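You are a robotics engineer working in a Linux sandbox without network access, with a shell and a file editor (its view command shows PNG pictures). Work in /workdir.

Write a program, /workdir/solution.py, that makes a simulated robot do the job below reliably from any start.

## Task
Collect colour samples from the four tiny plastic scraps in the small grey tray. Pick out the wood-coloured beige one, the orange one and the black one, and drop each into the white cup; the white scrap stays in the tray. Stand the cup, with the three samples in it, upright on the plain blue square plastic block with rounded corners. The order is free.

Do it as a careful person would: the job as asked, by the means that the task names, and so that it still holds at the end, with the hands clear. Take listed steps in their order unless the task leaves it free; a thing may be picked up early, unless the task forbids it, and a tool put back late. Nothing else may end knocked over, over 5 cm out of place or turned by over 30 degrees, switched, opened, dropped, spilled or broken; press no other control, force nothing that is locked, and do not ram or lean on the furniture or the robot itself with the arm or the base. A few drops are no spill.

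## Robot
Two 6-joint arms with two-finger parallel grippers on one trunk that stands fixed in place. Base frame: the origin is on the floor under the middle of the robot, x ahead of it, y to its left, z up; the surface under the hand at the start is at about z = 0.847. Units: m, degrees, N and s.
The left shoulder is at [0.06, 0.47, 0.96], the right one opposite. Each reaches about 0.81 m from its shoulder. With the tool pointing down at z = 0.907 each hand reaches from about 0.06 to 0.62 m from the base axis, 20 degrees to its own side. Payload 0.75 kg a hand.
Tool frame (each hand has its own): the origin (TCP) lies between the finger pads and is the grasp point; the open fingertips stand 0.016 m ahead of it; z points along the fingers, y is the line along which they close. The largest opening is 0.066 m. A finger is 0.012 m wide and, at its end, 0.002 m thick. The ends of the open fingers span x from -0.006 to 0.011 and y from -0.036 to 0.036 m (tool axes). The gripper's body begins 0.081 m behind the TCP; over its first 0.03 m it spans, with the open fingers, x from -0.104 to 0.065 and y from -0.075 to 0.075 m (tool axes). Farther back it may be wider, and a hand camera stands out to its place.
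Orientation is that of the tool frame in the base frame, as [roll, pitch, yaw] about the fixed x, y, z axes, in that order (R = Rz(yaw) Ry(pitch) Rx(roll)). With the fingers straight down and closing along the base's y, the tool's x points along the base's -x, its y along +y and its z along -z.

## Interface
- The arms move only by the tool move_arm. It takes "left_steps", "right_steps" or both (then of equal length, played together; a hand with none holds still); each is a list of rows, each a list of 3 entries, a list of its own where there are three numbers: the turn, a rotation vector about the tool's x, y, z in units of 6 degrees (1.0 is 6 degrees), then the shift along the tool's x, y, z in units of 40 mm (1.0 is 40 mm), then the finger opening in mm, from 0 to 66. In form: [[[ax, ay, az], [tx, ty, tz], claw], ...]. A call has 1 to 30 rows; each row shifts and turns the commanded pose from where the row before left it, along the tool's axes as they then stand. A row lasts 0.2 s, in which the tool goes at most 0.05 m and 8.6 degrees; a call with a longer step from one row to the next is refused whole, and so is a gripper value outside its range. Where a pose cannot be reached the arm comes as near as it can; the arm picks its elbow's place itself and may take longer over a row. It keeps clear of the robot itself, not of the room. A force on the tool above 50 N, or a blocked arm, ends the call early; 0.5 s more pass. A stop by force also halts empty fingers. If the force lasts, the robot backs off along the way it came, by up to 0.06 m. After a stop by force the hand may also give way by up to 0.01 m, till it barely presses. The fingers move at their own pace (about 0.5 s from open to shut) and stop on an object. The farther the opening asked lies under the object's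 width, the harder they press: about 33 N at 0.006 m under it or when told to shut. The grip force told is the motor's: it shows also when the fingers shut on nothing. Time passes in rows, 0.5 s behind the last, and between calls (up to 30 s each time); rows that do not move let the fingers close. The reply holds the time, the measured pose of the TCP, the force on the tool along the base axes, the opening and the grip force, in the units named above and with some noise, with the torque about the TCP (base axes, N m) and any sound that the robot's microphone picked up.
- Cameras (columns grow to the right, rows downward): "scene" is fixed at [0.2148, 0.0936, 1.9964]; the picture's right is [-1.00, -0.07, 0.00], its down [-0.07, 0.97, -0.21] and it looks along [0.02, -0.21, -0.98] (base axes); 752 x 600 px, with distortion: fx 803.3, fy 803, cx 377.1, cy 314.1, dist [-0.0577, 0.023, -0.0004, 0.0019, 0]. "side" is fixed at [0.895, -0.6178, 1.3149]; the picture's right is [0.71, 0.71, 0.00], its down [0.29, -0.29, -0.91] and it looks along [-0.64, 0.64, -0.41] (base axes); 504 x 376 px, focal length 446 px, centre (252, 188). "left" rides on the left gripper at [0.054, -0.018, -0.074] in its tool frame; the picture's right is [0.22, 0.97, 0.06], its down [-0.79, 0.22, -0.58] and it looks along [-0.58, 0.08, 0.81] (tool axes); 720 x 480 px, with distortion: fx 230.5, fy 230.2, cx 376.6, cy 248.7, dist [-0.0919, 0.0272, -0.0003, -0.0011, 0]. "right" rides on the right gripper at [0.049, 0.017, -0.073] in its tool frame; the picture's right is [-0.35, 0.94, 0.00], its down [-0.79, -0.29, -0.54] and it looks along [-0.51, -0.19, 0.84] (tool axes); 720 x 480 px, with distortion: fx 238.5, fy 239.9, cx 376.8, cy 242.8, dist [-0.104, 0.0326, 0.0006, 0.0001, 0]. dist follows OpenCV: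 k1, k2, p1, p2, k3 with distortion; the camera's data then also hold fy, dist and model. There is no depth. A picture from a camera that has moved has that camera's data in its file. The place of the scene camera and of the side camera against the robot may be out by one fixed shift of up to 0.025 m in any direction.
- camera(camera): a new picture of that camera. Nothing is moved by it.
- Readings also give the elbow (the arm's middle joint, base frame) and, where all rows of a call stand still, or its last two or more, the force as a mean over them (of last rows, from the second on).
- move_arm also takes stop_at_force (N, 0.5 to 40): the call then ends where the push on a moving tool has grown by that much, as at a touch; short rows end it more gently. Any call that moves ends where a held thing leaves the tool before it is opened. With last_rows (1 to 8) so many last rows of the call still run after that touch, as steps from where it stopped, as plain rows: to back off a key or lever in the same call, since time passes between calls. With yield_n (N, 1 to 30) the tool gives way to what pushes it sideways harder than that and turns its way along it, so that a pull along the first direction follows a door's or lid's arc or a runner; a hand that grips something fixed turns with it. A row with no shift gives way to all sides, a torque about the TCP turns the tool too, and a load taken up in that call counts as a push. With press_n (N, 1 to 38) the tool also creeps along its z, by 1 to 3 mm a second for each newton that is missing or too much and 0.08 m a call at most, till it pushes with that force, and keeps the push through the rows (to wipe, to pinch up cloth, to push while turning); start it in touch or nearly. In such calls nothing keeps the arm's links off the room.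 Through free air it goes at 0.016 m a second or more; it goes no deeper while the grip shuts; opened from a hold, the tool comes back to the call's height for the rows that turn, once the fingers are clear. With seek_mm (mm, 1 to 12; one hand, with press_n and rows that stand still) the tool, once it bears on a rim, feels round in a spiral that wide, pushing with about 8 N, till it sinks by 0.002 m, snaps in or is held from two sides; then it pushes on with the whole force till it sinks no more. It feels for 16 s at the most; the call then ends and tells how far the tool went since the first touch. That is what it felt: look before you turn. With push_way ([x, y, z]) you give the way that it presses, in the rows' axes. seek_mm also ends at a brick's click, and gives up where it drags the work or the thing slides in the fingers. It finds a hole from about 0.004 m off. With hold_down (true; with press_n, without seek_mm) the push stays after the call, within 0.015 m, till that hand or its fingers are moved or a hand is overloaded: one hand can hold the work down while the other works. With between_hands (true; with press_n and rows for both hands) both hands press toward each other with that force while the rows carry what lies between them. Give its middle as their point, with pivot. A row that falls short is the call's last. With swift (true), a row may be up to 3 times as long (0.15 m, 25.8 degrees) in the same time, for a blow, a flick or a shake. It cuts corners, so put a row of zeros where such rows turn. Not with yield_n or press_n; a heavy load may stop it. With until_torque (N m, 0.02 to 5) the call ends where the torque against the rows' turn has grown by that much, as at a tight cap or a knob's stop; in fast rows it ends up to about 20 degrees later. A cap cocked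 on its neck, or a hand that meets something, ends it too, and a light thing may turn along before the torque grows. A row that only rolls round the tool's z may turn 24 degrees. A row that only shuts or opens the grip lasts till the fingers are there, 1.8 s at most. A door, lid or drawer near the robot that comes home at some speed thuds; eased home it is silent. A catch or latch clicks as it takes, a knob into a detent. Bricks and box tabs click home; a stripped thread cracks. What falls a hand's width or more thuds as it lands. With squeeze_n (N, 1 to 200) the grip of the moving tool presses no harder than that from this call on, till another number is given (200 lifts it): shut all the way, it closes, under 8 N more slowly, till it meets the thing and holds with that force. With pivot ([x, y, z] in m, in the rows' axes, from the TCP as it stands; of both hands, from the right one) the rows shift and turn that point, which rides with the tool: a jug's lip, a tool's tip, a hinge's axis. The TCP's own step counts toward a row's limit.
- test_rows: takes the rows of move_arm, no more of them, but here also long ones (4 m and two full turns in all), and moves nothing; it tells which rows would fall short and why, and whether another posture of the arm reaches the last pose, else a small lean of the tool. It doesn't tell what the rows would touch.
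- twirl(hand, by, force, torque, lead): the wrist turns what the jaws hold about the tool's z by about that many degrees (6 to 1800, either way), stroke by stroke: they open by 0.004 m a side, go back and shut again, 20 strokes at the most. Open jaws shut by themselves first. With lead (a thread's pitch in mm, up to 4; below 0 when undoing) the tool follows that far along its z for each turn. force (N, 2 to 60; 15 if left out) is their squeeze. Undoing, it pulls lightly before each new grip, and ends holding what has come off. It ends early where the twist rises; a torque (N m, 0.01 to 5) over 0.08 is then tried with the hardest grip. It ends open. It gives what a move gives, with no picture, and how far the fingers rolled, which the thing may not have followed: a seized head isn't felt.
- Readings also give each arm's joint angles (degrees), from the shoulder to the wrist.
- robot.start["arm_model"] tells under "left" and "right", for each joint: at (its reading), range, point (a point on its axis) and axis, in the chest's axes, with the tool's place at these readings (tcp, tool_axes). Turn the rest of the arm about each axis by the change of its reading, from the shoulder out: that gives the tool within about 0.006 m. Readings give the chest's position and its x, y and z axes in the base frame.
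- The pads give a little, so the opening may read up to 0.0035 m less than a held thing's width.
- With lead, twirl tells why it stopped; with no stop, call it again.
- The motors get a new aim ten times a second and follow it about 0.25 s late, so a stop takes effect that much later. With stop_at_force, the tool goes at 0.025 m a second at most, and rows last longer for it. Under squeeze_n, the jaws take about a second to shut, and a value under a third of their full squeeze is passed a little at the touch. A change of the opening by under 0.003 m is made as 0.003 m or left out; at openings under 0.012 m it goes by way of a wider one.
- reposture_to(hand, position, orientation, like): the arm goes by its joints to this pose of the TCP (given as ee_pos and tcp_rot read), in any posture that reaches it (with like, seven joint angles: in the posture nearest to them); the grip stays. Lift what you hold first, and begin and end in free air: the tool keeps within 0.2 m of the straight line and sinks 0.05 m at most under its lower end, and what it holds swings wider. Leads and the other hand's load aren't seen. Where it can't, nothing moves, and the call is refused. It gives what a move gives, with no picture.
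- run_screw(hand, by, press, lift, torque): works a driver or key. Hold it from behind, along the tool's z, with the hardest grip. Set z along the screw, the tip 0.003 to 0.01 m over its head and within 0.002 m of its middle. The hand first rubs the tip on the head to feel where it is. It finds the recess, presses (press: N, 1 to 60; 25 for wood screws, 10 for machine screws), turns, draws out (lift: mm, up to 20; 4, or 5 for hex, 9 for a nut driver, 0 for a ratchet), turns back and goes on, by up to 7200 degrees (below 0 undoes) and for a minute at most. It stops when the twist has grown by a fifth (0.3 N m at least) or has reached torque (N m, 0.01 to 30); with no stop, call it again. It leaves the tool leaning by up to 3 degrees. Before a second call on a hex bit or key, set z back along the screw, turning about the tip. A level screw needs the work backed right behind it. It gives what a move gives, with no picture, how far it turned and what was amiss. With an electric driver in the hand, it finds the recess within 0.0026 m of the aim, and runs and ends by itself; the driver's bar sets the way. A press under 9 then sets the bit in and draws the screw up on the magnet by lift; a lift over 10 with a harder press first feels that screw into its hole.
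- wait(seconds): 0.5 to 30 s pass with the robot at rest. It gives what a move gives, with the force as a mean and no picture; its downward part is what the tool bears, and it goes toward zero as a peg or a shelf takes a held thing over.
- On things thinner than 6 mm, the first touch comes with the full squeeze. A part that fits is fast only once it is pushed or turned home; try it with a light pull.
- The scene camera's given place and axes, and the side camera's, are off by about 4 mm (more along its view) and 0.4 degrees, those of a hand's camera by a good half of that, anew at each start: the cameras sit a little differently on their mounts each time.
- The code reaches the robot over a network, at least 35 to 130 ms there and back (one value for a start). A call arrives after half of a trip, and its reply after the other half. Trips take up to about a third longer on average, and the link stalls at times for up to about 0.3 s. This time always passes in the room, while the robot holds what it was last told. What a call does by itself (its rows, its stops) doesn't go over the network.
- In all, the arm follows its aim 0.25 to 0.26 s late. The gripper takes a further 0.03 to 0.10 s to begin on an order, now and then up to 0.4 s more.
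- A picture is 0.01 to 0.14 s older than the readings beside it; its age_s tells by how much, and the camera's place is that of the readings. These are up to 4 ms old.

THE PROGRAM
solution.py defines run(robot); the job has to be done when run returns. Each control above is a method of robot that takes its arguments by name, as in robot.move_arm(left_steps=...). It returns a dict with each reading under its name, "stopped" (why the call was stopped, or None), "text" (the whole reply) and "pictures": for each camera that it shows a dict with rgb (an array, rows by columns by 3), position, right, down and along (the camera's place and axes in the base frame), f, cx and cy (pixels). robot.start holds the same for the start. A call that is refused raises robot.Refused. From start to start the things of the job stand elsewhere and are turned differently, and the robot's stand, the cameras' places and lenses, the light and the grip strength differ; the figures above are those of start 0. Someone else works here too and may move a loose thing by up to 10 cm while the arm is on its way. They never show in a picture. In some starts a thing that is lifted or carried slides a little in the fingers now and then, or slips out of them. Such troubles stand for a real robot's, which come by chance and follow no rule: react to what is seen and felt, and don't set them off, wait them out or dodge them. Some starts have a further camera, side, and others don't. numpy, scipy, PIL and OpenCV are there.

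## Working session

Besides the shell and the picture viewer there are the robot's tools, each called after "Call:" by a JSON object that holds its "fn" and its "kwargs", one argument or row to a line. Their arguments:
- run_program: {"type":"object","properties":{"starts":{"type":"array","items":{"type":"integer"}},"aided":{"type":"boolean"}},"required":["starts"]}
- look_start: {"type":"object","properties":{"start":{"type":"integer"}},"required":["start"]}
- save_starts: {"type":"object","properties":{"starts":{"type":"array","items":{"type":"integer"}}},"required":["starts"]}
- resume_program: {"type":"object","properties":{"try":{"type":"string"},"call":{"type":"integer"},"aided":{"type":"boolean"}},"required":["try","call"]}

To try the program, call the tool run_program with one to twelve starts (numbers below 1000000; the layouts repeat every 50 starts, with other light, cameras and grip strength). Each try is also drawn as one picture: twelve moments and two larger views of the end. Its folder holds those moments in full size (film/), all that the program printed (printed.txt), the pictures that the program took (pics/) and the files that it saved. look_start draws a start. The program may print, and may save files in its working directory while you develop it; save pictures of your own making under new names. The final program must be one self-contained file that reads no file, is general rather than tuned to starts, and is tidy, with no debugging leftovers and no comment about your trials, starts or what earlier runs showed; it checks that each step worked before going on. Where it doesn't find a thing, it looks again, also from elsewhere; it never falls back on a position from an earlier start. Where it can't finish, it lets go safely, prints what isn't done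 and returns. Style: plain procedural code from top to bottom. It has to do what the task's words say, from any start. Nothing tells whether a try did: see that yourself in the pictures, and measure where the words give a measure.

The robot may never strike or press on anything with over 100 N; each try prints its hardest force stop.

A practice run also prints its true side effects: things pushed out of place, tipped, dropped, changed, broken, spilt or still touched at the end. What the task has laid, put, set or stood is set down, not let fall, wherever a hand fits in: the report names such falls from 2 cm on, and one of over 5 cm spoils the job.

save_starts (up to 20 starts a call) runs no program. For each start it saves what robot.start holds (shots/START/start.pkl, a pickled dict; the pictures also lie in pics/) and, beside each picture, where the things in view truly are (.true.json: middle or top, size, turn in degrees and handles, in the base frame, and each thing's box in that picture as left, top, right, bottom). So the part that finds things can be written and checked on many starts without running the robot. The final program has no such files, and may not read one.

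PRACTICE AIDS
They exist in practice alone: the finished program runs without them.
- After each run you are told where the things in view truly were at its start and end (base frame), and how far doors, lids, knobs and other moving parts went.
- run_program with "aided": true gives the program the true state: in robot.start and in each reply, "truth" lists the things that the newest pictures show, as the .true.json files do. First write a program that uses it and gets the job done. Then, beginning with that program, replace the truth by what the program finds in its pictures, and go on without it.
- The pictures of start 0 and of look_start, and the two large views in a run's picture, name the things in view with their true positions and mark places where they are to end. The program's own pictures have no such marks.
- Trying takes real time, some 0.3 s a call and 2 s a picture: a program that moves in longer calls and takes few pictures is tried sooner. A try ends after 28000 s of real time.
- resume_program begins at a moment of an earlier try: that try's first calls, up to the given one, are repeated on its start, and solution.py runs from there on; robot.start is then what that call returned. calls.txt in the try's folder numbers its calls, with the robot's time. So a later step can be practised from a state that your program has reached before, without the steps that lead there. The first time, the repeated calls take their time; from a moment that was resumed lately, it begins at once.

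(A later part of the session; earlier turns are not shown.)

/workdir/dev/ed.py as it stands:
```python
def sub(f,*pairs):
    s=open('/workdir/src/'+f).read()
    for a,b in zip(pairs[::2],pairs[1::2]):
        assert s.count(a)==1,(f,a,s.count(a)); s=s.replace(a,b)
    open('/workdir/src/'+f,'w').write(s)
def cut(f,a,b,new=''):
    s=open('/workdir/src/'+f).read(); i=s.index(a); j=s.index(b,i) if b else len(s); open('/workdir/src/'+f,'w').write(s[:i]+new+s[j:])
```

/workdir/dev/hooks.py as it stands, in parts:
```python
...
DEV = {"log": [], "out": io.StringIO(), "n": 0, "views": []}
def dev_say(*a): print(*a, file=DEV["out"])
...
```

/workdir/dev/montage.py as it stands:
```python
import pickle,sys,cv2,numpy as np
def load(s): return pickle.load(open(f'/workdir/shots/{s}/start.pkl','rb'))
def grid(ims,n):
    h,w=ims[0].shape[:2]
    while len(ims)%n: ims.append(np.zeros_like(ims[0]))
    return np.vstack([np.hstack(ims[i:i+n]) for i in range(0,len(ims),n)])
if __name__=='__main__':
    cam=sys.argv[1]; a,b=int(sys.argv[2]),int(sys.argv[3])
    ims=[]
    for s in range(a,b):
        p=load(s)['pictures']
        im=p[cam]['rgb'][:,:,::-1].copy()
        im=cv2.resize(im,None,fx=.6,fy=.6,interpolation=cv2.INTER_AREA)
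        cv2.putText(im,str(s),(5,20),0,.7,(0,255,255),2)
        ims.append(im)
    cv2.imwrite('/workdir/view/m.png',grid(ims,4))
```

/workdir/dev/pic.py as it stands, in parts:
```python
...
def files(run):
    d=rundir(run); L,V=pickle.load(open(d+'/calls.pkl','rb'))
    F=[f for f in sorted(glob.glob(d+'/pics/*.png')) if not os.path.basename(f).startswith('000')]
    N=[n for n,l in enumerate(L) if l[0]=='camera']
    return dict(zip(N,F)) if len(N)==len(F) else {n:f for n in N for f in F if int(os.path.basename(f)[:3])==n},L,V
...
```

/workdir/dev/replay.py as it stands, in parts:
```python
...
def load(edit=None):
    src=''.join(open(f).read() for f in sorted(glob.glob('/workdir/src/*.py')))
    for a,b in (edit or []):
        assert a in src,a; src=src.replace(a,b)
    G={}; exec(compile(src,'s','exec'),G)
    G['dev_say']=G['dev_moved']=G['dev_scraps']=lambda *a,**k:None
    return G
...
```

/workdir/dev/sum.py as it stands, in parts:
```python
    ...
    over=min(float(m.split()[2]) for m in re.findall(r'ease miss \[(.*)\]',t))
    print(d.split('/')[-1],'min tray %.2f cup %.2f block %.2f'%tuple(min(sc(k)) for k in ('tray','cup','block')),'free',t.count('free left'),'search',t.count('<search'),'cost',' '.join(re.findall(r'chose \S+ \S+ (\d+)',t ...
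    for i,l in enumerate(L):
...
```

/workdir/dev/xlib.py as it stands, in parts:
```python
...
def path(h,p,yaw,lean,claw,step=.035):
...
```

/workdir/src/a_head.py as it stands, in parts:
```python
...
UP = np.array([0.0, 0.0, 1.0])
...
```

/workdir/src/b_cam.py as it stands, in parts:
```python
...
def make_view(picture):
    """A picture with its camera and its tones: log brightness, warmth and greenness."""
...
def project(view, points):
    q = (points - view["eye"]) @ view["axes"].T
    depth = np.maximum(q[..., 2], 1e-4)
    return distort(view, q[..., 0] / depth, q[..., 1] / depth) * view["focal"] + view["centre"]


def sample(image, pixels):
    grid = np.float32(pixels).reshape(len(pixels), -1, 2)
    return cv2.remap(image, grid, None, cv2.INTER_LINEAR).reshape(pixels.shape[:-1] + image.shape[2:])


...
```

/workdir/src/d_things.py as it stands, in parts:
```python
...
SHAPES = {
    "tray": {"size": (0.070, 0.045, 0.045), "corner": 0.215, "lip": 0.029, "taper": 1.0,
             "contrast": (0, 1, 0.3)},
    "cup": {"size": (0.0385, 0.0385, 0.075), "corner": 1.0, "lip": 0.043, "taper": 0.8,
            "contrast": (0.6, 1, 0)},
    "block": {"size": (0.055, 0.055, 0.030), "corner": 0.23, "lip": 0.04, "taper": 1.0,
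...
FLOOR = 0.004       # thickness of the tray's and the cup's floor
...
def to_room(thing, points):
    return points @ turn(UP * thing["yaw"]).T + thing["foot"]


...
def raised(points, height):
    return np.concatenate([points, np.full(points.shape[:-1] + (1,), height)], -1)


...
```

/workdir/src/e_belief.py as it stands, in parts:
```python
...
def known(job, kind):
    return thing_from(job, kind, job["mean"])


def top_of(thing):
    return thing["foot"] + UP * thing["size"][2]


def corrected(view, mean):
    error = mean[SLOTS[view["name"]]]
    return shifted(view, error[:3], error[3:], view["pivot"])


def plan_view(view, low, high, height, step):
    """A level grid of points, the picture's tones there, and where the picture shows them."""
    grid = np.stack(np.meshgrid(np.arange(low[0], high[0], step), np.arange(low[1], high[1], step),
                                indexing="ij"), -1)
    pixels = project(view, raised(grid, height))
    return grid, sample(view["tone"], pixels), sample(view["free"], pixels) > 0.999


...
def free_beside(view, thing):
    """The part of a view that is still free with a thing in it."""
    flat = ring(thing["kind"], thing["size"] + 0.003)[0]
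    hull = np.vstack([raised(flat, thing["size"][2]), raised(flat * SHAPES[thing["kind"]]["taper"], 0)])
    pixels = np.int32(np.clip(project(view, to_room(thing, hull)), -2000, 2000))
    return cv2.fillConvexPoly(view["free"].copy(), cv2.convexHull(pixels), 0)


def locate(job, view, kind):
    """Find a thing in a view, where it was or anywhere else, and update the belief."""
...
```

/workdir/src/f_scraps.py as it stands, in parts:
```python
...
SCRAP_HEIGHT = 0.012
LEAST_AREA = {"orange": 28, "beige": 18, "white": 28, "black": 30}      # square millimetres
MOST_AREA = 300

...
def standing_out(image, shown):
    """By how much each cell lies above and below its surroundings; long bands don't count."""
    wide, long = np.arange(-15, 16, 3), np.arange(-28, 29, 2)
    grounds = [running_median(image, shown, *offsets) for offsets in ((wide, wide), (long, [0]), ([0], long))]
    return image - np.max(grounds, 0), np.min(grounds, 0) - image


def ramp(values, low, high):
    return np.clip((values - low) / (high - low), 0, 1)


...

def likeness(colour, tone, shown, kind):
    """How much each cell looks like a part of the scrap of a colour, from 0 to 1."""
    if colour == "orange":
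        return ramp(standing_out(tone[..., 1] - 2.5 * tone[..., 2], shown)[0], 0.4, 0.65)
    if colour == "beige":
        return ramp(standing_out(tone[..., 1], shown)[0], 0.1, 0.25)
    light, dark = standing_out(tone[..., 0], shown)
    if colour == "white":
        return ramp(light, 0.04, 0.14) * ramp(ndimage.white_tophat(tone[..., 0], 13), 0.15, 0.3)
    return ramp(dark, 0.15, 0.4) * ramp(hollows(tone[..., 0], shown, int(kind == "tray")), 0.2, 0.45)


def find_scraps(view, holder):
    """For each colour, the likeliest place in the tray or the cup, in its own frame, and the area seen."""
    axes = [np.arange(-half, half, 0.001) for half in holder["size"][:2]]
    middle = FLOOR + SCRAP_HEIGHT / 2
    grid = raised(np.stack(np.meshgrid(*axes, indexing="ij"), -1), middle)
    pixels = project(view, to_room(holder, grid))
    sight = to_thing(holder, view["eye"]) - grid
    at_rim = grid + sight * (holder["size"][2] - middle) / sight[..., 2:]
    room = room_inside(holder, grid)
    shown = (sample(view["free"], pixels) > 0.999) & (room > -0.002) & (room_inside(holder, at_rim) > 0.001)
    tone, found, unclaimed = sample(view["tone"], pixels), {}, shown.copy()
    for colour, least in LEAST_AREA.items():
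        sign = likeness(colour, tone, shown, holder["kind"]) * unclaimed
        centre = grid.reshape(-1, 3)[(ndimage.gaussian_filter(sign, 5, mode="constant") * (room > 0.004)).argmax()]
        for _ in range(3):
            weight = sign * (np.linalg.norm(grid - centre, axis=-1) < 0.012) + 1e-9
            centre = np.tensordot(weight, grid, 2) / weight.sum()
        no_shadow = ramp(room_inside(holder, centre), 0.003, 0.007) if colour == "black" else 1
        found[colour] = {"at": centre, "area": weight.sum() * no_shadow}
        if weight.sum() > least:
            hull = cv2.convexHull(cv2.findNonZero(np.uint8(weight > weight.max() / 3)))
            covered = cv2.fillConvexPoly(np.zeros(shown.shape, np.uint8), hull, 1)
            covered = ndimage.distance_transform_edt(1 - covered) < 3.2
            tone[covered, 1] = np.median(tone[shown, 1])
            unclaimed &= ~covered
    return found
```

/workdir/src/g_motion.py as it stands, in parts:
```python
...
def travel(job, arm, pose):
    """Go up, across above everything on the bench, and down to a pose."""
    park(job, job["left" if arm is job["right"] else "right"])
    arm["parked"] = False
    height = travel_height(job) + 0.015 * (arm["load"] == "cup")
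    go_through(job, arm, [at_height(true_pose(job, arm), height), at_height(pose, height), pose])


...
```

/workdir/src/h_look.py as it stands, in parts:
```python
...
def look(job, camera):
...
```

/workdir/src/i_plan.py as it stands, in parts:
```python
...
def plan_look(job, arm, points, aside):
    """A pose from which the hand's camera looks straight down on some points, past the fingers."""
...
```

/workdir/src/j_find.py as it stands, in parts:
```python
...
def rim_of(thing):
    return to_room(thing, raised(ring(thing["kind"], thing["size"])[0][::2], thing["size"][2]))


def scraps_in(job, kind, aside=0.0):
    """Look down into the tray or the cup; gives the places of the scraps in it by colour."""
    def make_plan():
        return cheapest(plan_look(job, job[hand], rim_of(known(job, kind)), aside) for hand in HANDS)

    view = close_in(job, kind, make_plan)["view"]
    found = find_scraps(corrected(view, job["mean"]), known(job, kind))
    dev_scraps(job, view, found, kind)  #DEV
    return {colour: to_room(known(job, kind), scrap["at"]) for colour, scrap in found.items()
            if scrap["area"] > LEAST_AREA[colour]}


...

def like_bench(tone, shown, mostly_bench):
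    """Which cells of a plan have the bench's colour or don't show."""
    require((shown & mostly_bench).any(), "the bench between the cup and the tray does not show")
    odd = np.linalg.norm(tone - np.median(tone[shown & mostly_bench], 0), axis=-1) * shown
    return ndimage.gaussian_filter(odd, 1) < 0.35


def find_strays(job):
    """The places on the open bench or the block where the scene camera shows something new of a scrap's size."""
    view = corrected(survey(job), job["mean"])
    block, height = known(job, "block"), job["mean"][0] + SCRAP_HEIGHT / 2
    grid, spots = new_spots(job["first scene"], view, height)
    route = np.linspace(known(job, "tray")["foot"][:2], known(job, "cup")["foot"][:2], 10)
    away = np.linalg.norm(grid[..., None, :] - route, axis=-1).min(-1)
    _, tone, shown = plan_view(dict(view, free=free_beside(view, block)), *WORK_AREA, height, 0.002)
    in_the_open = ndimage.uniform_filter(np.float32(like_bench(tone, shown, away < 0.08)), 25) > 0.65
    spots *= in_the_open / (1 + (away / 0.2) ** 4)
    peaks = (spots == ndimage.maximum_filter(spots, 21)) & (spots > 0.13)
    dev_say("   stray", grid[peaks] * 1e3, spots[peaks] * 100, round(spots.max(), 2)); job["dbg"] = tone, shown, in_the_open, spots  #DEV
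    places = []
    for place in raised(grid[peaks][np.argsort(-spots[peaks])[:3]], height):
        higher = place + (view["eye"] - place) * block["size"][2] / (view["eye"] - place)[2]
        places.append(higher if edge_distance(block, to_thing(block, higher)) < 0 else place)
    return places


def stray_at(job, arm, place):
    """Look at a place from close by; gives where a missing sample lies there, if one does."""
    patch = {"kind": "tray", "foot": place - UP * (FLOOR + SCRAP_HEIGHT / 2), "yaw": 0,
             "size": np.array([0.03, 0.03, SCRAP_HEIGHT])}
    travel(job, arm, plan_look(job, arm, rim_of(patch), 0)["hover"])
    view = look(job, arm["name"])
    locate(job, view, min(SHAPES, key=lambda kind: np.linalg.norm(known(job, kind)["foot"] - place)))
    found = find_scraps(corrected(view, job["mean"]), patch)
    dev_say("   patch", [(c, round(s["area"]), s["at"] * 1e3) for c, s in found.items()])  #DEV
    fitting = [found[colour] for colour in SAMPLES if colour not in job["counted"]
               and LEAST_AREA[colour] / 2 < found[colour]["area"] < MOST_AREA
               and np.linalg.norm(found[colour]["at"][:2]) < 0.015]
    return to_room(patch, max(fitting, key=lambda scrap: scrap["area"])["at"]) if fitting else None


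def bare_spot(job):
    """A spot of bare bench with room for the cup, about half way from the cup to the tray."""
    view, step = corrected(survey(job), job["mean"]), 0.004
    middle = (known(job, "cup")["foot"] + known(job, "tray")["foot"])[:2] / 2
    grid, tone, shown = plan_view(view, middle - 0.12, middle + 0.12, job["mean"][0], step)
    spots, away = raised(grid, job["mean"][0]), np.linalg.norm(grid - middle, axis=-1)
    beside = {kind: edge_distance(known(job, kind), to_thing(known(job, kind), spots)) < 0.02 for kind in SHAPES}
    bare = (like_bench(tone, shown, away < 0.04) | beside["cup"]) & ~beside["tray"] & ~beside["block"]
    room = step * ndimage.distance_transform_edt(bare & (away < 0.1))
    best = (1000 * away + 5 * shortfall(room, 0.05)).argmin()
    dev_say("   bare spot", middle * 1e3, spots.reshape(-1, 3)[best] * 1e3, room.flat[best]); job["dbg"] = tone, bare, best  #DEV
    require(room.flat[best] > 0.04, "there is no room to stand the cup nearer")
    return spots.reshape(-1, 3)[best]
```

Call:
{"fn": "run_program", "kwargs": {
  "starts": [4046,4002,4007,4011],
  "aided": true
}}

```text
start 4046: the program ran to its end; ended at 417 s after 252 calls; force stops 0; side effects: none; picture: runs/068_start4046/film.png
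truly, at the start (base frame, m): purge scrap middle [0.407, 0.104, 0.854], turned -153.0 degrees; desiccant cup middle [0.495, -0.188, 0.879], turned 169.0 degrees; purge scrap middle [0.448, 0.093, 0.854], turned -109.0 degrees; purge scrap middle [0.447, 0.047, 0.854], turned -93.0 degrees; weighing riser top [0.447, -0.296, 0.876], turned -139.0 degrees; scrap tray middle [0.44, 0.067, 0.867], turned -88.0 degrees; purge scrap middle [0.451, 0.02, 0.854], turned -88.0 degrees; weighing riser middle [0.447, -0.296, 0.86], turned -135.0 degrees; sponge middle [0.594, -0.221, 0.86]; printed gear middle [0.644, 0.093, 0.852], turned 39.0 degrees; printed bracket middle [0.651, -0.107, 0.865], turned 1.0 degrees
truly, at the end (base frame, m): purge scrap middle [0.464, -0.059, 0.85], turned 175.0 degrees; desiccant cup middle [0.449, -0.299, 0.911], turned 159.0 degrees; purge scrap middle [0.451, -0.314, 0.886], turned 11.0 degrees; purge scrap middle [0.457, -0.298, 0.887], turned 172.0 degrees; weighing riser top [0.448, -0.296, 0.876], turned -139.0 degrees; weighing riser middle [0.448, -0.296, 0.86], turned -135.0 degrees; scrap tray middle [0.437, 0.074, 0.867], turned -88.0 degrees
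truly, parts that move: printer nine screen turns from -12 (shut) to 25 (open) degrees: -0 at the start, -0 to -0 on the way, -0 at the end; printer nine bed slides from -220 (shut) to 24 (open) mm: -120 at the start, -120 to -120 on the way, -120 at the end
Setback: the black scrap is not in the fingers
Setback: the orange scrap is not in the fingers
Setback: the beige scrap is not in the fingers
Setback: the stray scrap is not in the fingers
Not done: the beige scrap is not seen in the cup

start 4002: the program ran to its end; ended at 387 s after 230 calls; force stops 0; side effects: none; picture: runs/068_start4002/film.png
truly, at the start (base frame, m): purge scrap middle [0.436, 0.105, 0.857], turned 49.0 degrees; desiccant cup middle [0.432, -0.134, 0.887], turned -60.0 degrees; purge scrap middle [0.416, 0.159, 0.857], turned -169.0 degrees; purge scrap middle [0.434, 0.136, 0.857], turned -22.0 degrees; weighing riser top [0.394, -0.299, 0.876], turned -22.0 degrees; scrap tray middle [0.436, 0.122, 0.871], turned -103.0 degrees; purge scrap middle [0.436, 0.074, 0.857], turned -103.0 degrees; weighing riser middle [0.394, -0.299, 0.862], turned -18.0 degrees; printed bracket middle [0.548, -0.162, 0.866], turned -31.0 degrees; printed gear middle [0.565, -0.029, 0.855], turned 114.0 degrees; sponge middle [0.546, -0.304, 0.863]
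truly, at the end (base frame, m): purge scrap middle [0.43, 0.028, 0.854], turned 27.0 degrees; desiccant cup middle [0.394, -0.296, 0.916], turned -80.0 degrees; purge scrap middle [0.389, -0.314, 0.886], turned -41.0 degrees; purge scrap middle [0.411, -0.291, 0.888], turned -66.0 degrees; weighing riser top [0.395, -0.297, 0.876], turned -22.0 degrees; weighing riser middle [0.395, -0.297, 0.862], turned -18.0 degrees; scrap tray middle [0.436, 0.122, 0.871], turned -103.0 degrees; purge scrap middle [0.436, 0.074, 0.857], turned -103.0 degrees
truly, parts that move: printer nine screen turns from -12 (shut) to 25 (open) degrees: -0 at the start, -0 to -0 on the way, -0 at the end; printer nine bed slides from -220 (shut) to 24 (open) mm: -120 at the start, -120 to -120 on the way, -120 at the end
Setback: the black scrap is not in the fingers
Setback: the beige scrap is not in the fingers
Setback: the orange scrap is not in the fingers
Setback: the stray scrap is not in the fingers
Not done: the beige scrap is not seen in the cup

start 4007: the program ran to its end; ended at 301 s after 184 calls; force stops 0; side effects: none; picture: runs/068_start4007/film.png
truly, at the start (base frame, m): purge scrap middle [0.337, 0.159, 0.854], turned -62.0 degrees; desiccant cup middle [0.476, -0.078, 0.884], turned 33.0 degrees; purge scrap middle [0.341, 0.097, 0.854], turned -32.0 degrees; purge scrap middle [0.364, 0.14, 0.854], turned -83.0 degrees; weighing riser top [0.482, -0.263, 0.872], turned 134.0 degrees; scrap tray middle [0.343, 0.114, 0.868], turned -96.0 degrees; purge scrap middle [0.348, 0.068, 0.854], turned -96.0 degrees; weighing riser middle [0.482, -0.263, 0.858], turned 138.0 degrees; sponge middle [0.589, -0.093, 0.86]; printed gear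 middle [0.589, 0.099, 0.852], turned -96.0 degrees; nail brush middle [0.629, -0.211, 0.861], turned -144.0 degrees
truly, at the end (base frame, m): purge scrap middle [0.486, -0.033, 0.851], turned 62.0 degrees; desiccant cup middle [0.481, -0.261, 0.913], turned 15.0 degrees; purge scrap middle [0.498, -0.251, 0.884], turned -161.0 degrees; purge scrap middle [0.47, -0.28, 0.884], turned -21.0 degrees; weighing riser top [0.482, -0.263, 0.872], turned 134.0 degrees; scrap tray middle [0.343, 0.114, 0.868], turned -96.0 degrees; purge scrap middle [0.348, 0.068, 0.854], turned -96.0 degrees
truly, parts that move: printer nine screen turns from -12 (shut) to 25 (open) degrees: -0 at the start, -0 to -0 on the way, -0 at the end; dryer heat dial turns from -50 (shut) to 50 (open) degrees: -50 at the start, -50 to -50 on the way, -50 at the end
Setback: the orange scrap is not in the fingers
Setback: the black scrap is not in the fingers
Setback: the beige scrap is not in the fingers
Not done: the beige scrap is not seen in the cup

start 4011: the program ran to its end; ended at 307 s after 191 calls; force stops 0; side effects: none; picture: runs/068_start4011/film.png
truly, at the start (base frame, m): purge scrap middle [0.379, 0.055, 0.866], turned -60.0 degrees; desiccant cup middle [0.4, -0.15, 0.896], turned 24.0 degrees; purge scrap middle [0.336, 0.06, 0.866], turned 75.0 degrees; purge scrap middle [0.325, 0.019, 0.866], turned 167.0 degrees; weighing riser top [0.428, -0.283, 0.885], turned -94.0 degrees; scrap tray middle [0.356, 0.023, 0.878], turned -98.0 degrees; purge scrap middle [0.358, -0.026, 0.866], turned -98.0 degrees; weighing riser middle [0.428, -0.283, 0.87], turned -90.0 degrees; printed bracket middle [0.51, 0.13, 0.875], turned -66.0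 degrees; nail brush middle [0.55, -0.197, 0.872], turned -114.0 degrees; sponge middle [0.594, -0.004, 0.872]; printed gear middle [0.521, 0.289, 0.863], turned -53.0 degrees; sanding block middle [0.579, -0.358, 0.87], turned -50.0 degrees; printed gear middle [0.618, 0.145, 0.863], turned -68.0 degrees
truly, at the end (base frame, m): purge scrap middle [0.294, -0.246, 0.863], turned -101.0 degrees; desiccant cup middle [0.429, -0.285, 0.925], turned 5.0 degrees; purge scrap middle [0.447, -0.296, 0.897], turned 61.0 degrees; purge scrap middle [0.431, -0.301, 0.897], turned 94.0 degrees; weighing riser top [0.427, -0.284, 0.885], turned -94.0 degrees; scrap tray middle [0.355, 0.033, 0.878], turned -98.0 degrees; purge scrap middle [0.358, -0.018, 0.866], turned -98.0 degrees; weighing riser middle [0.427, -0.284, 0.87], turned -90.0 degrees
truly, parts that move: printer nine screen turns from -12 (shut) to 25 (open) degrees: -0 at the start, -0 to -0 on the way, -0 at the end; dryer heat dial turns from -50 (shut) to 50 (open) degrees: -50 at the start, -50 to -50 on the way, -50 at the end
Setback: the beige scrap is not in the fingers
Setback: the orange scrap is not in the fingers
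Setback: the black scrap is not in the fingers
Not done: the beige scrap is not seen in the cup
```

```bash
cd /workdir && for r in runs/068_*; do echo $r; grep -B1 "patch\|   stray" $r/dev.txt | grep "patch\|stray\|[th] sees" | sed 's/array//g; s/, *10\. *\]/]/g; s/  */ /g' | cut -c1-150 | awk '/sees/{print $1,$2; next}{print}' | tail -9; done; cat dev/pic.py | head -30
```

```text
runs/068_start4002
180 right
 patch [('orange', 0, ([-0.5, -0.5])), ('beige', 0, ([ 0.4, 1.4])), ('white', 47, ([ 8. , 24.3])), ('black', 26, ([-0.1, 0.1]))]
 stray [[ 344. -344.]
222 right
 patch [('orange', 0, ([-0.5, -0.5])), ('beige', 1, ([-0.5, -0.6])), ('white', 46, ([ 4. , 24.1])), ('black', 27, ([ 0.3, -1. ]))]
224 right
 patch [('orange', 0, ([-0.5, -0.5])), ('beige', 6, ([25.1, 24.5])), ('white', 4, ([25.2, 24.5])), ('black', 0, ([23.9, 22.9]))]
226 right
 patch [('orange', 0, ([-0.5, -0.5])), ('beige', 0, ([-0.5, -0.5])), ('white', 0, ([-0.5, -0.5])), ('black', 2, ([13.7, 11.4]))]
runs/068_start4007
 stray [[454. 44.]
113 left
 patch [('orange', 91, ([-0.5, -7. ])), ('beige', 0, ([-0.5, -0.5])), ('white', 0, ([15.5, -0.1])), ('black', 0, ([-0.5, -0.5]))]
 stray [[496. -30.]] [28.5] 0.29
141 left
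 patch [('orange', 0, ([-0.5, -0.5])), ('beige', 0, ([-0.5, -0.5])), ('white', 90, ([-12.7, -23.4])), ('black', 50, ([ -4.9, -11.4]))]
 stray [[ 474. -250.]] [46.3] 0.46
180 right
 patch [('orange', 1, ([-21.6, 8.2])), ('beige', 62, ([-21.9, 9.4])), ('white', 87, ([ 18., -22.])), ('black', 3, ([ 15.7, -13.1]))]
runs/068_start4011
86 right
 patch [('orange', 0, ([-0.5, -0.5])), ('beige', 0, ([-0.5, -0.5])), ('white', 1, ([ 23.9, -16.8])), ('black', 152, ([-0.1, -1.3]))]
 stray [[348. 148.]] [86.7] 0.87
117 left
 patch [('orange', 132, ([-0.8, -1.5])), ('beige', 0, ([-0.5, -0.5])), ('white', 0, ([-0.5, -0.5])), ('black', 0, ([-0.5, -0.5]))]
 stray [] [] 0.12
 stray [[ 380. -344.]] [15.9] 0.16
187 right
 patch [('orange', 0, ([25.3, 25.3])), ('beige', 13, ([24.5, 24.5])), ('white', 11, ([24.7, 24.4])), ('black', 0, ([22.9, 21.9]))]
runs/068_start4046
142 right
 patch [('orange', 119, ([-0.9, -1.4])), ('beige', 12, ([ -9.8, -16. ])), ('white', 56, ([-10.4, -16.8])), ('black', 0, ([-21., -19.]))]
 stray [[ 526. -220.]] [31.] 0.31
174 right
 patch [('orange', 0, ([-0.5, -0.5])), ('beige', 0, ([ 3.6, -7.4])), ('white', 0, ([-0.5, -0.5])), ('black', 126, ([-0.2, -4.3]))]
 stray [] [] 0.07
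 stray [[474. -44.]] [20.7] 0.21
248 right
 patch [('orange', 0, ([-0.5, -0.5])), ('beige', 4, ([-10.5, -10.1])), ('white', 73, ([-10.4, -9.2])), ('black', 5, ([ -4.6, -14.3]))]
"""pic.py ncols scale run n n n [run n n ...] : pictures by dev call number"""
import sys,pickle,glob,os,cv2,numpy as np
sys.path.insert(0,'/workdir/dev')
from montage import grid
def rundir(r): return sorted(glob.glob(f'/workdir/runs/*{r}' if 'start' in str(r) else f'/workdir/runs/*_start{r}'))[-1]
def files(run):
    d=rundir(run); L,V=pickle.load(open(d+'/calls.pkl','rb'))
    F=[f for f in sorted(glob.glob(d+'/pics/*.png')) if not os.path.basename(f).startswith('000')]
    N=[n for n,l in enumerate(L) if l[0]=='camera']
    return dict(zip(N,F)) if len(N)==len(F) else {n:f for n in N for f in F if int(os.path.basename(f)[:3])==n},L,V
if __name__=='__main__':
    ims=[]; sc=float(sys.argv[2])
    for a in sys.argv[3:]:
        if 'start' in a: F=files(a)[0]; run=a; continue
        if int(a) not in F: print('no picture',a); continue
        im=cv2.resize(cv2.imread(F[int(a)]),(int(720*sc),int(480*sc)),interpolation=cv2.INTER_AREA if sc<1 else cv2.INTER_CUBIC)
        cv2.putText(im,f'{run} {a}',(5,18),0,.55,(0,255,255),1); ims.append(im)
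    cv2.imwrite('/workdir/view/m.png',grid(ims,int(sys.argv[1])))
```

```bash
cd /workdir && grep -A3 "   stray\|patch" runs/068_start4002/dev.txt | grep "patch\|stray\|^ \[" | sed 's/array//g; s/, *10\. *\]/]/g; s/  */ /g' | cut -c1-150 | head -16;  python3 dev/pic.py 3 0.72 068_start4002 180 222 068_start4007 141 180 068_start4046 248 068_start4011 187
```

```text
 stray [[414. -96.]
 [434. 34.]
 [478. -88.]] [89.9 32.9 97. ] 0.97
 patch [('orange', 100, ([-2.2, -0.7])), ('beige', 0, ([-0.5, -0.5])), ('white', 5, ([-24. , -23.8])), ('black', 0, ([-0.5, -0.5]))]
 86 t153 r ease_to<take_stray<collect_samples [473, -81, 49, 55, 5, -7] lag [-1.6 1.2 2.6] F [-24, -24, -5] w36.1 g0 
 stray [[414. -96.]
 [432. 32.]
 [472. -98.]] [ 88.6 32.6 100.5] 1.0
 patch [('orange', 103, ([-2.5, -2.1])), ('beige', 0, ([-10.7, -6.7])), ('white', 131, ([-17.6, -15.2])), ('black', 0, ([ -4.8, -10.3]))]
111 t194 r ease_to<take_stray<collect_samples [478, -102, 50, 33, -10, 2] lag [0.1 0.4 2.7] F [-26, -21, -7] w38.1 g0 
 stray [[414. -98.]
 [432. 32.]] [92.2 32.7] 0.92
 patch [('orange', 0, ([-0.5, -0.5])), ('beige', 5, ([ 2.7, -0.2])), ('white', 142, ([ -6.1, -12.7])), ('black', 86, ([-1.4, 1.4]))]
147 t258 r ease_to<take_stray<collect_samples [402, -81, 35, -67, 6, -17] lag [-2.7 2. -9.8] F [13, 19, 2] w38.9 g0 
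 stray [[432. 32.]] [33.6] 0.34
 patch [('orange', 0, ([-0.5, -0.5])), ('beige', 0, ([ 0.4, 1.4])), ('white', 47, ([ 8. , 24.3])), ('black', 26, ([-0.1, 0.1]))]
```

View /workdir/view/m.png

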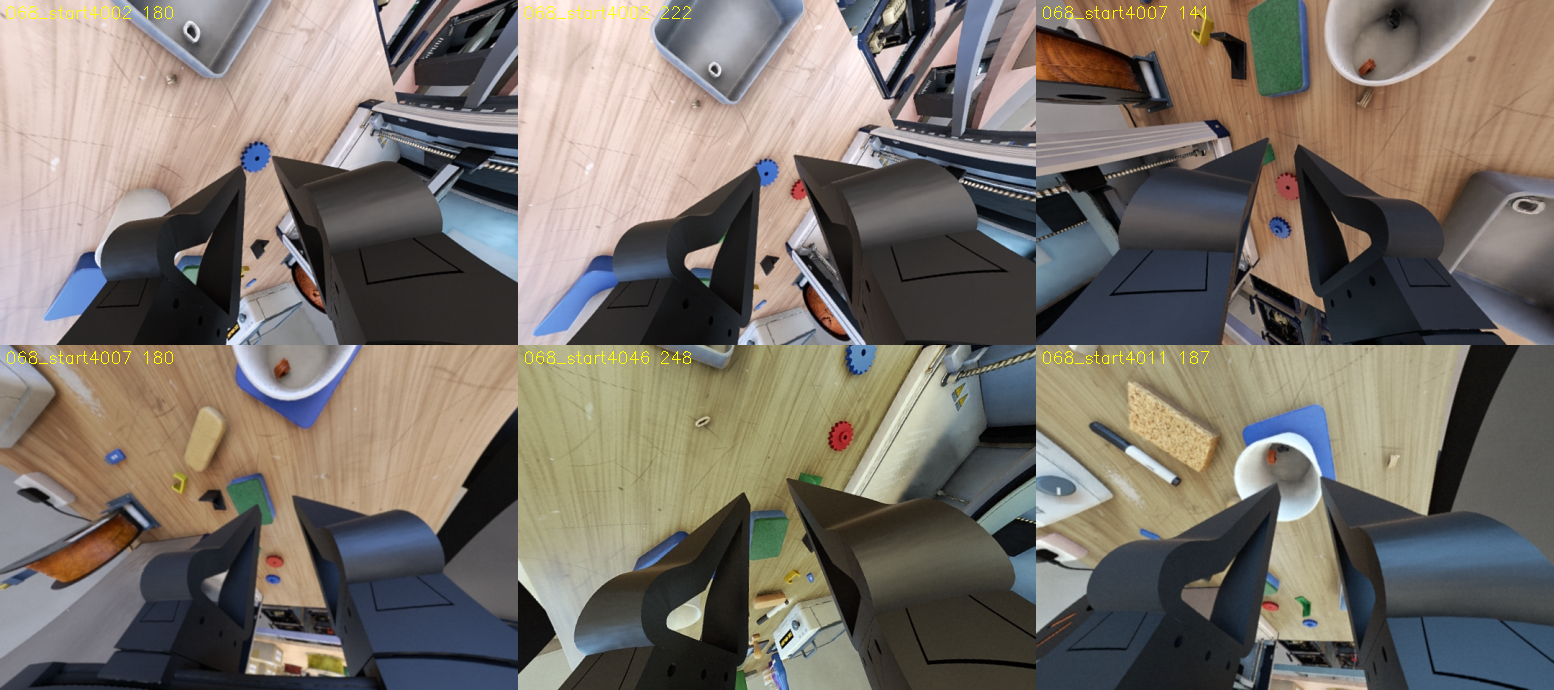

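```bash
cd /workdir/dev && python3 - <<'E'
from ed import *
sub('f_scraps.py','def likeness(colour, tone, shown, kind):','def likeness(colour, tone, shown, ground):',
'''    """How much each cell looks like a part of the scrap of a colour, from 0 to 1."""
''','''    """How much each cell looks like the scrap of a colour, from 0 to 1. On wood, beige shows by light and shade."""
''',
'''    if colour == "beige":
        return ramp(standing_out(tone[..., 1], shown)[0], 0.1, 0.25)
    light, dark = standing_out(tone[..., 0], shown)
''','''    if colour == "beige" and ground != "wood":
        return ramp(standing_out(tone[..., 1], shown)[0], 0.1, 0.25)
    light, dark = standing_out(tone[..., 0], shown)
    if colour == "beige":
        off_hue = np.linalg.norm([np.maximum(*standing_out(tone[..., hue], shown)) for hue in (1, 2)], axis=0)
        return ramp(np.maximum(light, dark), 0.1, 0.25) * ramp(off_hue, 0.35, 0.2)
''','int(kind == "tray")','int(ground != "cup")',
'def find_scraps(view, holder):','def find_scraps(view, holder, ground, colours):',
'''    for colour, least in LEAST_AREA.items():
        sign = likeness(colour, tone, shown, holder["kind"]) * unclaimed''','''    for colour in colours:
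        sign = likeness(colour, tone, shown, ground) * unclaimed''',
'if weight.sum() > least:','if weight.sum() > LEAST_AREA[colour]:')
sub('j_find.py','''find_scraps(corrected(view, job["mean"]), known(job, kind))''','''find_scraps(corrected(view, job["mean"]), known(job, kind), kind, LEAST_AREA)''')
E
cd .. && cat dev/common.py | head -30; cat > dev/relief.py <<'E'
import sys,json; sys.path.insert(0,'/workdir/dev')
from replay import *
G=load(); globals().update({k:v for k,v in G.items() if k!='__name__'})
from montage import grid as gr
def test(v,rgb,place):
    patch={"kind":"tray","foot":place-UP*(FLOOR+.006),"yaw":0,"size":np.array([.035,.035,.012])}
    f=find_scraps(v,patch,'wood',['beige'])['beige']
    ax=[np.arange(-h,h,.001) for h in patch['size'][:2]]; g=raised(np.stack(np.meshgrid(*ax,indexing='ij'),-1),FLOOR+.006)
    px=project(v,to_room(patch,g)); sh=sample(v['free'],px)>.999; a=sample(rgb[...,::-1].copy(),px); b=a//2; s=likeness('beige',sample(v['tone'],px),sh,'wood')*sh; b[...,2]=np.maximum(b[...,2],s*255); b[~sh]=0
    d=np.linalg.norm(g-f['at'],axis=-1); out=s[(d>.014)&(d<.024)].sum()
    im=cv2.resize(np.hstack([a,b]),(280,140)); cv2.putText(im,'%.0f/%.0f'%(f['area'],out),(145,15),0,.5,(0,255,255),1)
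    return f,out,im,sh.mean()
ims=[]
for run,n,px,z in [('068_start4002',180,(172,80),.854),('068_start4002',222,(697-518,104),.854),('068_start4007',141,(1364-1036,97),.851),('068_start4046',248,(702-518,422-345),.85),('068_start4011',187,(1393-1036,461-345),.863)]:
    F,L,V=files(run); rgb=cv2.imread(F[n])[...,::-1]; v=make_view(dict(list(L[n][2]['pictures'].values())[0],rgb=rgb))
    g=raised(np.stack(np.meshgrid(np.arange(.1,.8,.002),np.arange(-.6,.6,.002)),-1),z).reshape(-1,3)
    g=g[(g-v['eye'])@v['axes'][2]>.03]
    place=g[np.linalg.norm(project(v,g)-np.array(px)/.72,axis=-1).argmin()]
    f,out,im,_=test(v,rgb,place); print(run,n,f,out); ims.append(im)
rng=np.random.default_rng(0); R=[]
for d in sorted(glob.glob('/workdir/runs/0[45]*/calls.pkl'))[:60]:
    run=d.split('/')[-2]; F,L,V=files(run); T={}
    for e in V[:3]:
        T[e['thing']['kind']]=e['thing']
    for e in V[:2]:
        n=e['n']; rgb=cv2.imread(F[n])[...,::-1].copy(); p=list(L[n][2]['pictures'].values())[0]
        v=dict(make_view(dict(p,rgb=rgb)),**e['view']); v['free']=np.float32(np.unpackbits(e['free']).reshape(rgb.shape[:2]))
        for t in T.values(): v['free']=free_beside(v,t)
        for _ in range(5):
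            place=e['thing']['foot']+np.r_[rng.uniform(-.11,.11,2),.006]
            f,out,im,sh=test(v,rgb,place)
            if sh>.5 and np.linalg.norm(f['at'][:2])<.02 or sh>.5 and f['area']<1: R.append((f['area'],out,im))
            elif sh>.5: R.append((0,0,im))
R.sort(key=lambda r:-r[0]); A=np.array([r[0] for r in R]); print(len(R),[(t,(A>t).sum()) for t in(10,20,30,50)])
cv2.imwrite('/workdir/view/m.png',gr(ims+[r[2] for r in R[:25]],5))
E
python3 dev/relief.py
```

```text
import sys; sys.path.insert(0,'/workdir/dev')
import glob
for _f in sorted(glob.glob('/workdir/src/*.py')): exec(compile(open(_f).read(),_f,'exec'))
from montage import load,grid; from data import views; import os,pickle,json,time
np.set_printoptions(precision=1,suppress=True,linewidth=200)
def readpose(st,h): return np.array(st[h+'_ee_pos']),Rotation.from_euler('xyz',st[h+'_tcp_rot'],degrees=True).as_matrix()
def toolview(pic,st,h):
    v=make_view(pic); P,R=readpose(st,h); v['eye']=R.T@(v['eye']-P); v['axes']=v['axes']@R; return v
def mount(st,h):
    return find_camera_mount(toolview(st['pictures'][h],st,h),st[h+'_gripper_width'],np.zeros(6),np.diag(1/np.array([.002]*3+[.004]*3)**2))
def handview(pic,st,h,m):
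    v=toolview(pic,st,h); v=shifted(v,m[:3],m[3:],v['eye']); mask_fingers(v,st[h+'_gripper_width']); P,R=readpose(st,h)
    v['eye']=P+R@v['eye']; v['axes']=v['axes']@R.T; v['tcp']=P; return v
NAME={'tray':'scrap tray','cup':'desiccant cup','block':'weighing riser'}
def truething(kind,t):
    s=t['size']; size=np.array([s[0]/2,s[1]/2,s[2]]); 
    if kind=='cup': size[0]=size[1]
    return dict(kind=kind,foot=np.r_[t['centre'][:2],t['foot_top_z'][0]],yaw=np.radians(t['yaw']),size=size,**{'on block':False})
def drawn(rgb,view,things,k=1):
    im=cv2.resize(rgb[:,:,::-1].copy(),None,fx=k,fy=k,interpolation=cv2.INTER_CUBIC)
    for t in things:
        for q in project(view,outline(t,to_thing(t,view['eye']))[0]): cv2.circle(im,tuple(np.int32(np.clip((q+.5)*k-.5,-999,9999)*8)),7,(0,0,255),-1,cv2.LINE_AA,3)
    return im
def crop(im,c,w,h): 
    return cv2.getRectSubPix(im,(w,h),(float(round(c[0]))+.5,float(round(c[1]))+.5))
068_start4002 180 {'at': array([0., 0., 0.]), 'area': np.float32(70.68512)} 38.01867
068_start4002 222 {'at': array([0., 0., 0.]), 'area': np.float32(62.50084)} 17.956886
068_start4007 141 {'at': array([ 0., -0.,  0.]), 'area': np.float32(189.29773)} 164.97029
068_start4046 248 {'at': array([ 0., -0.,  0.]), 'area': np.float32(135.16005)} 0.11760071
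068_start4011 187 {'at': array([ 0., -0.,  0.]), 'area': np.float32(99.46732)} 0.2381038
69 [(10, np.int64(3)), (20, np.int64(2)), (30, np.int64(2)), (50, np.int64(2))]
```

View /workdir/view/m.png

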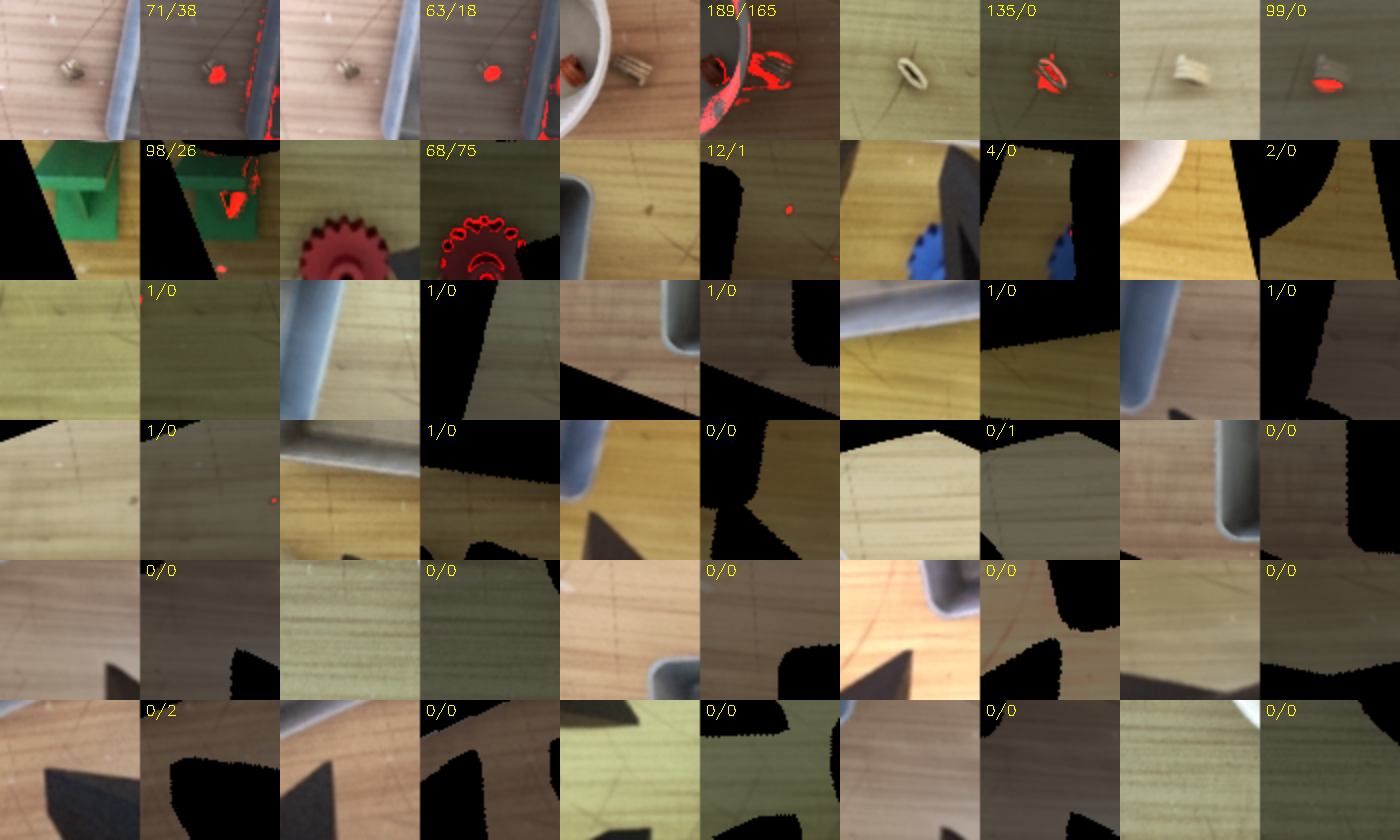

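```bash
cd /workdir/dev && python3 - <<'E'
from ed import *
sub('f_scraps.py','''        off_hue = np.linalg.norm([np.maximum(*standing_out(tone[..., hue], shown)) for hue in (1, 2)], axis=0)
''','''        off_hue = np.linalg.norm((tone - np.median(tone[shown], 0))[..., 1:], axis=-1)
''','MOST_AREA = 300','MOST_AREA = 520')
cut('j_find.py','def stray_at(','def bare_spot(','''def lies_alone(view, place):
    """Whether no more than a scrap and its shadow show around a place."""
    _, tone, shown = plan_view(view, place[:2] - 0.04, place[:2] + 0.04, place[2], 0.001)
    dev_say("   alone", np.sum(~like_ground(tone, shown, shown)[20:60, 20:60]))  #DEV
    return np.sum(~like_ground(tone, shown, shown)[20:60, 20:60]) < MOST_AREA


def stray_at(job, arm, place):
    """Look at a place from close by; gives where a missing sample lies there, if one does."""
    patch = {"kind": "tray", "foot": place - UP * (FLOOR + SCRAP_HEIGHT / 2), "yaw": 0,
             "size": np.array([0.035, 0.035, SCRAP_HEIGHT])}
    ground = "block" if place[2] > top_of(known(job, "block"))[2] else "wood"
    travel(job, arm, plan_look(job, arm, rim_of(patch), 0)["hover"])
    view = look(job, arm["name"])
    locate(job, view, min(SHAPES, key=lambda kind: np.linalg.norm(known(job, kind)["foot"] - place)))
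    view = corrected(view, job["mean"])
    for kind in set(SHAPES) - {ground}:
        view["free"] = free_beside(view, known(job, kind))
    lost = [colour for colour in ("orange", "black", "beige") if colour not in job["counted"]]
    found = find_scraps(view, patch, ground, lost)
    dev_say("   patch", [(c, round(s["area"]), s["at"] * 1e3) for c, s in found.items()])  #DEV
    for colour in sorted(lost, key=lambda colour: -found[colour]["area"]):
        scrap = to_room(patch, found[colour]["at"])
        if found[colour]["area"] > LEAST_AREA[colour] and np.linalg.norm(scrap - place) < 0.022:
            return scrap if lies_alone(view, scrap) else None
    return None


''')
s=open('/workdir/src/j_find.py').read().replace('like_bench(','like_ground(').replace('mostly_bench','mostly_bare').replace("have the bench's colour or don't show","have the colour of the bare ground or don't show").replace('"the bench between the cup and the tray does not show"','"the bench does not show"').replace('(spots > 0.13)','(spots > 0.06)')
open('/workdir/src/j_find.py','w').write(s)
s=open('relief.py').read().replace("d=np.linalg.norm(g-f['at'],axis=-1); out=s[(d>.014)&(d<.024)].sum()","said=[]; G['dev_say']=lambda *a:said.append(a); sh.mean()>.3 and lies_alone(v,to_room(patch,f['at'])); out=said[0][1] if said else 0").replace("'/workdir/runs/0[45]*/calls.pkl'))[:60]","'/workdir/runs/0[345]*/calls.pkl'))[:60]").replace("range(5)","range(8)").replace("-.11,.11","-.15,.15").replace("def test(v,rgb,place):","import warnings; warnings.simplefilter('ignore')\ndef test(v,rgb,place):")
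open('relief.py','w').write(s)
E
cd .. && python3 dev/relief.py
```

```text
068_start4002 180 {'at': array([0., 0., 0.]), 'area': np.float32(70.68512)} 114
068_start4002 222 {'at': array([0., 0., 0.]), 'area': np.float32(62.50084)} 60
068_start4007 141 {'at': array([-0., -0.,  0.]), 'area': np.float32(165.20227)} 648
068_start4046 248 {'at': array([ 0., -0.,  0.]), 'area': np.float32(134.28162)} 48
068_start4011 187 {'at': array([ 0., -0.,  0.]), 'area': np.float32(99.46732)} 29
267 [(10, np.int64(9)), (20, np.int64(5)), (30, np.int64(3)), (50, np.int64(2))]
```

View /workdir/view/m.png

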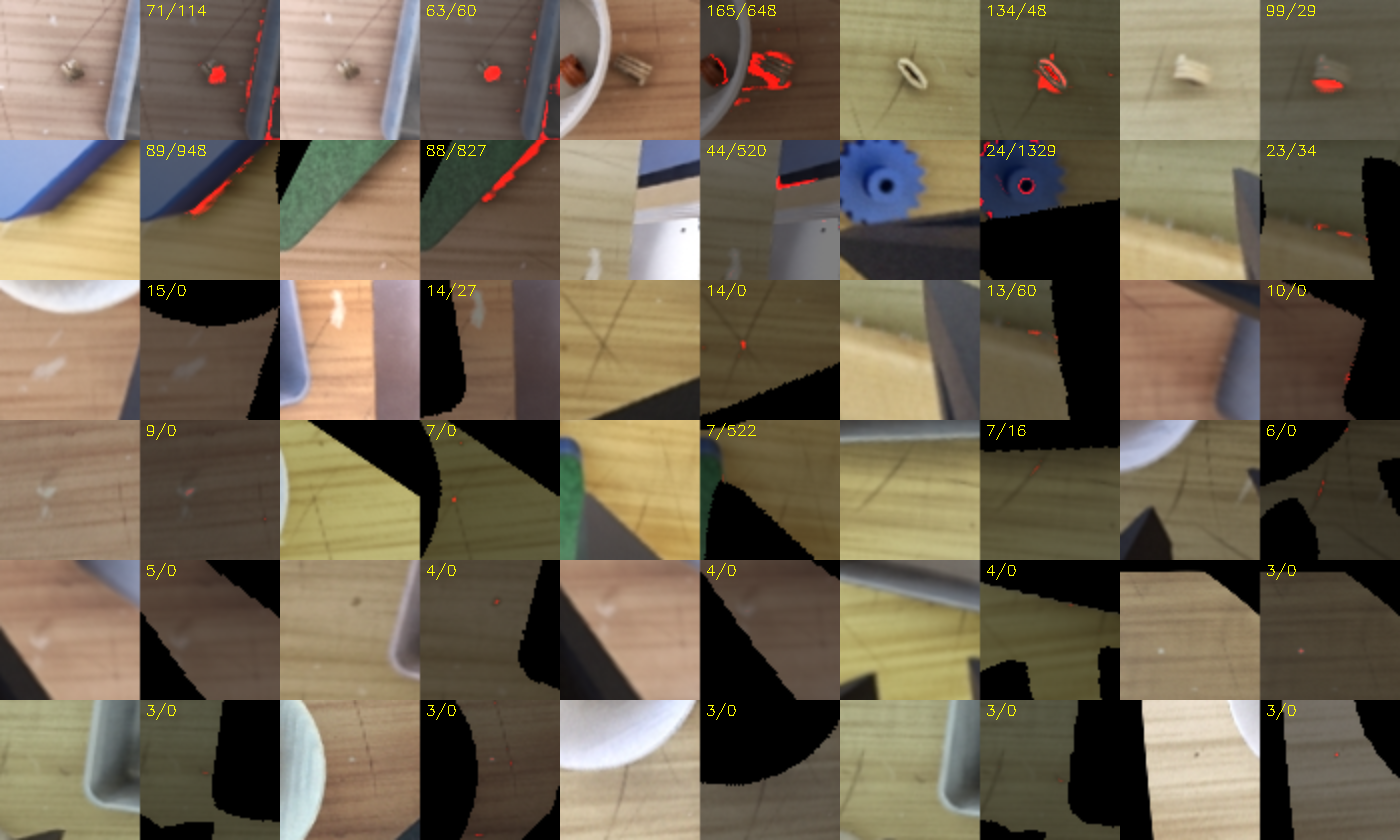

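```bash
cd /workdir/dev && python3 - <<'E'
from ed import *
sub('f_scraps.py','MOST_AREA = 520\n','',
'''    tone, found, unclaimed = sample(view["tone"], pixels), {}, shown.copy()
''','''    if not shown.any():
        return {}
    tone, found, unclaimed = sample(view["tone"], pixels), {}, shown.copy()
''')
cut('j_find.py','def lies_alone(','def bare_spot(','''def lies_alone(view, place):
    """Whether no more than a scrap and its shadow show around a place on the bench."""
    _, tone, shown = plan_view(view, place[:2] - 0.04, place[:2] + 0.04, place[2], 0.001)
    dev_say("   alone", np.sum(~like_bench(tone, shown, shown)[20:60, 20:60]))  #DEV
    return np.sum(~like_bench(tone, shown, shown)[20:60, 20:60]) < 500


def stray_at(job, arm, place):
    """Look at a place on the bench or the block from close by; gives where a lost sample lies there, if one does."""
    block = known(job, "block")
    if place[2] > top_of(block)[2]:
        ground, middle, half = "block", top_of(block), block["size"][:2]
    else:
        ground, middle, half = "wood", place - UP * SCRAP_HEIGHT / 2, [0.035, 0.035]
    patch = dict(block, foot=middle - UP * FLOOR, size=np.r_[half, SCRAP_HEIGHT])
    travel(job, arm, plan_look(job, arm, rim_of(patch), 0)["hover"])
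    view = look(job, arm["name"])
    locate(job, view, min(SHAPES, key=lambda kind: np.linalg.norm(known(job, kind)["foot"] - place)))
    view = corrected(view, job["mean"])
    for kind in set(SHAPES) - {ground}:
        view["free"] = free_beside(view, known(job, kind))
    lost = [colour for colour in ("orange", "black", "beige") if colour not in job["counted"]]
    found = find_scraps(view, patch, ground, lost)
    dev_say("   patch", [(c, round(s["area"]), s["at"] * 1e3) for c, s in found.items()])  #DEV
    for scrap in sorted(found.values(), key=lambda scrap: -scrap["area"]):
        at = to_room(patch, scrap["at"])
        if scrap["area"] > 35 and np.linalg.norm(at - place) < 0.022 and (ground == "block" or lies_alone(view, at)):
            return at
    return None


''')
s=open('/workdir/src/j_find.py').read().replace('like_ground(','like_bench(').replace("have the colour of the bare ground or don't show","have the colour of the bare bench or don't show")
open('/workdir/src/j_find.py','w').write(s)
E
cd .. && grep -n "def corrected" -A6 src/*.py; grep -n "def shifted" -A6 src/*.py; python3 dev/build.py dev/x_stray.py
```

```text
src/e_belief.py:46:def corrected(view, mean):
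src/e_belief.py-47-    error = mean[SLOTS[view["name"]]]
src/e_belief.py-48-    return shifted(view, error[:3], error[3:], view["pivot"])
src/e_belief.py-49-
src/e_belief.py-50-
src/e_belief.py-51-def plan_view(view, low, high, height, step):
src/e_belief.py-52-    """A level grid of points, the picture's tones there, and where the picture shows them."""
src/b_cam.py:46:def shifted(view, shift, rotvec, pivot):
src/b_cam.py-47-    """The view with its camera turned about the pivot and then shifted."""
src/b_cam.py-48-    rot = turn(rotvec)
src/b_cam.py-49-    return dict(view, eye=pivot + rot @ (view["eye"] - pivot) + shift, axes=view["axes"] @ rot.T)
src/b_cam.py-50-
src/b_cam.py-51-
src/b_cam.py-52-def edge_strength(view, pixels, normals, contrast, offsets):
1566 lines
unused: ['time']
```

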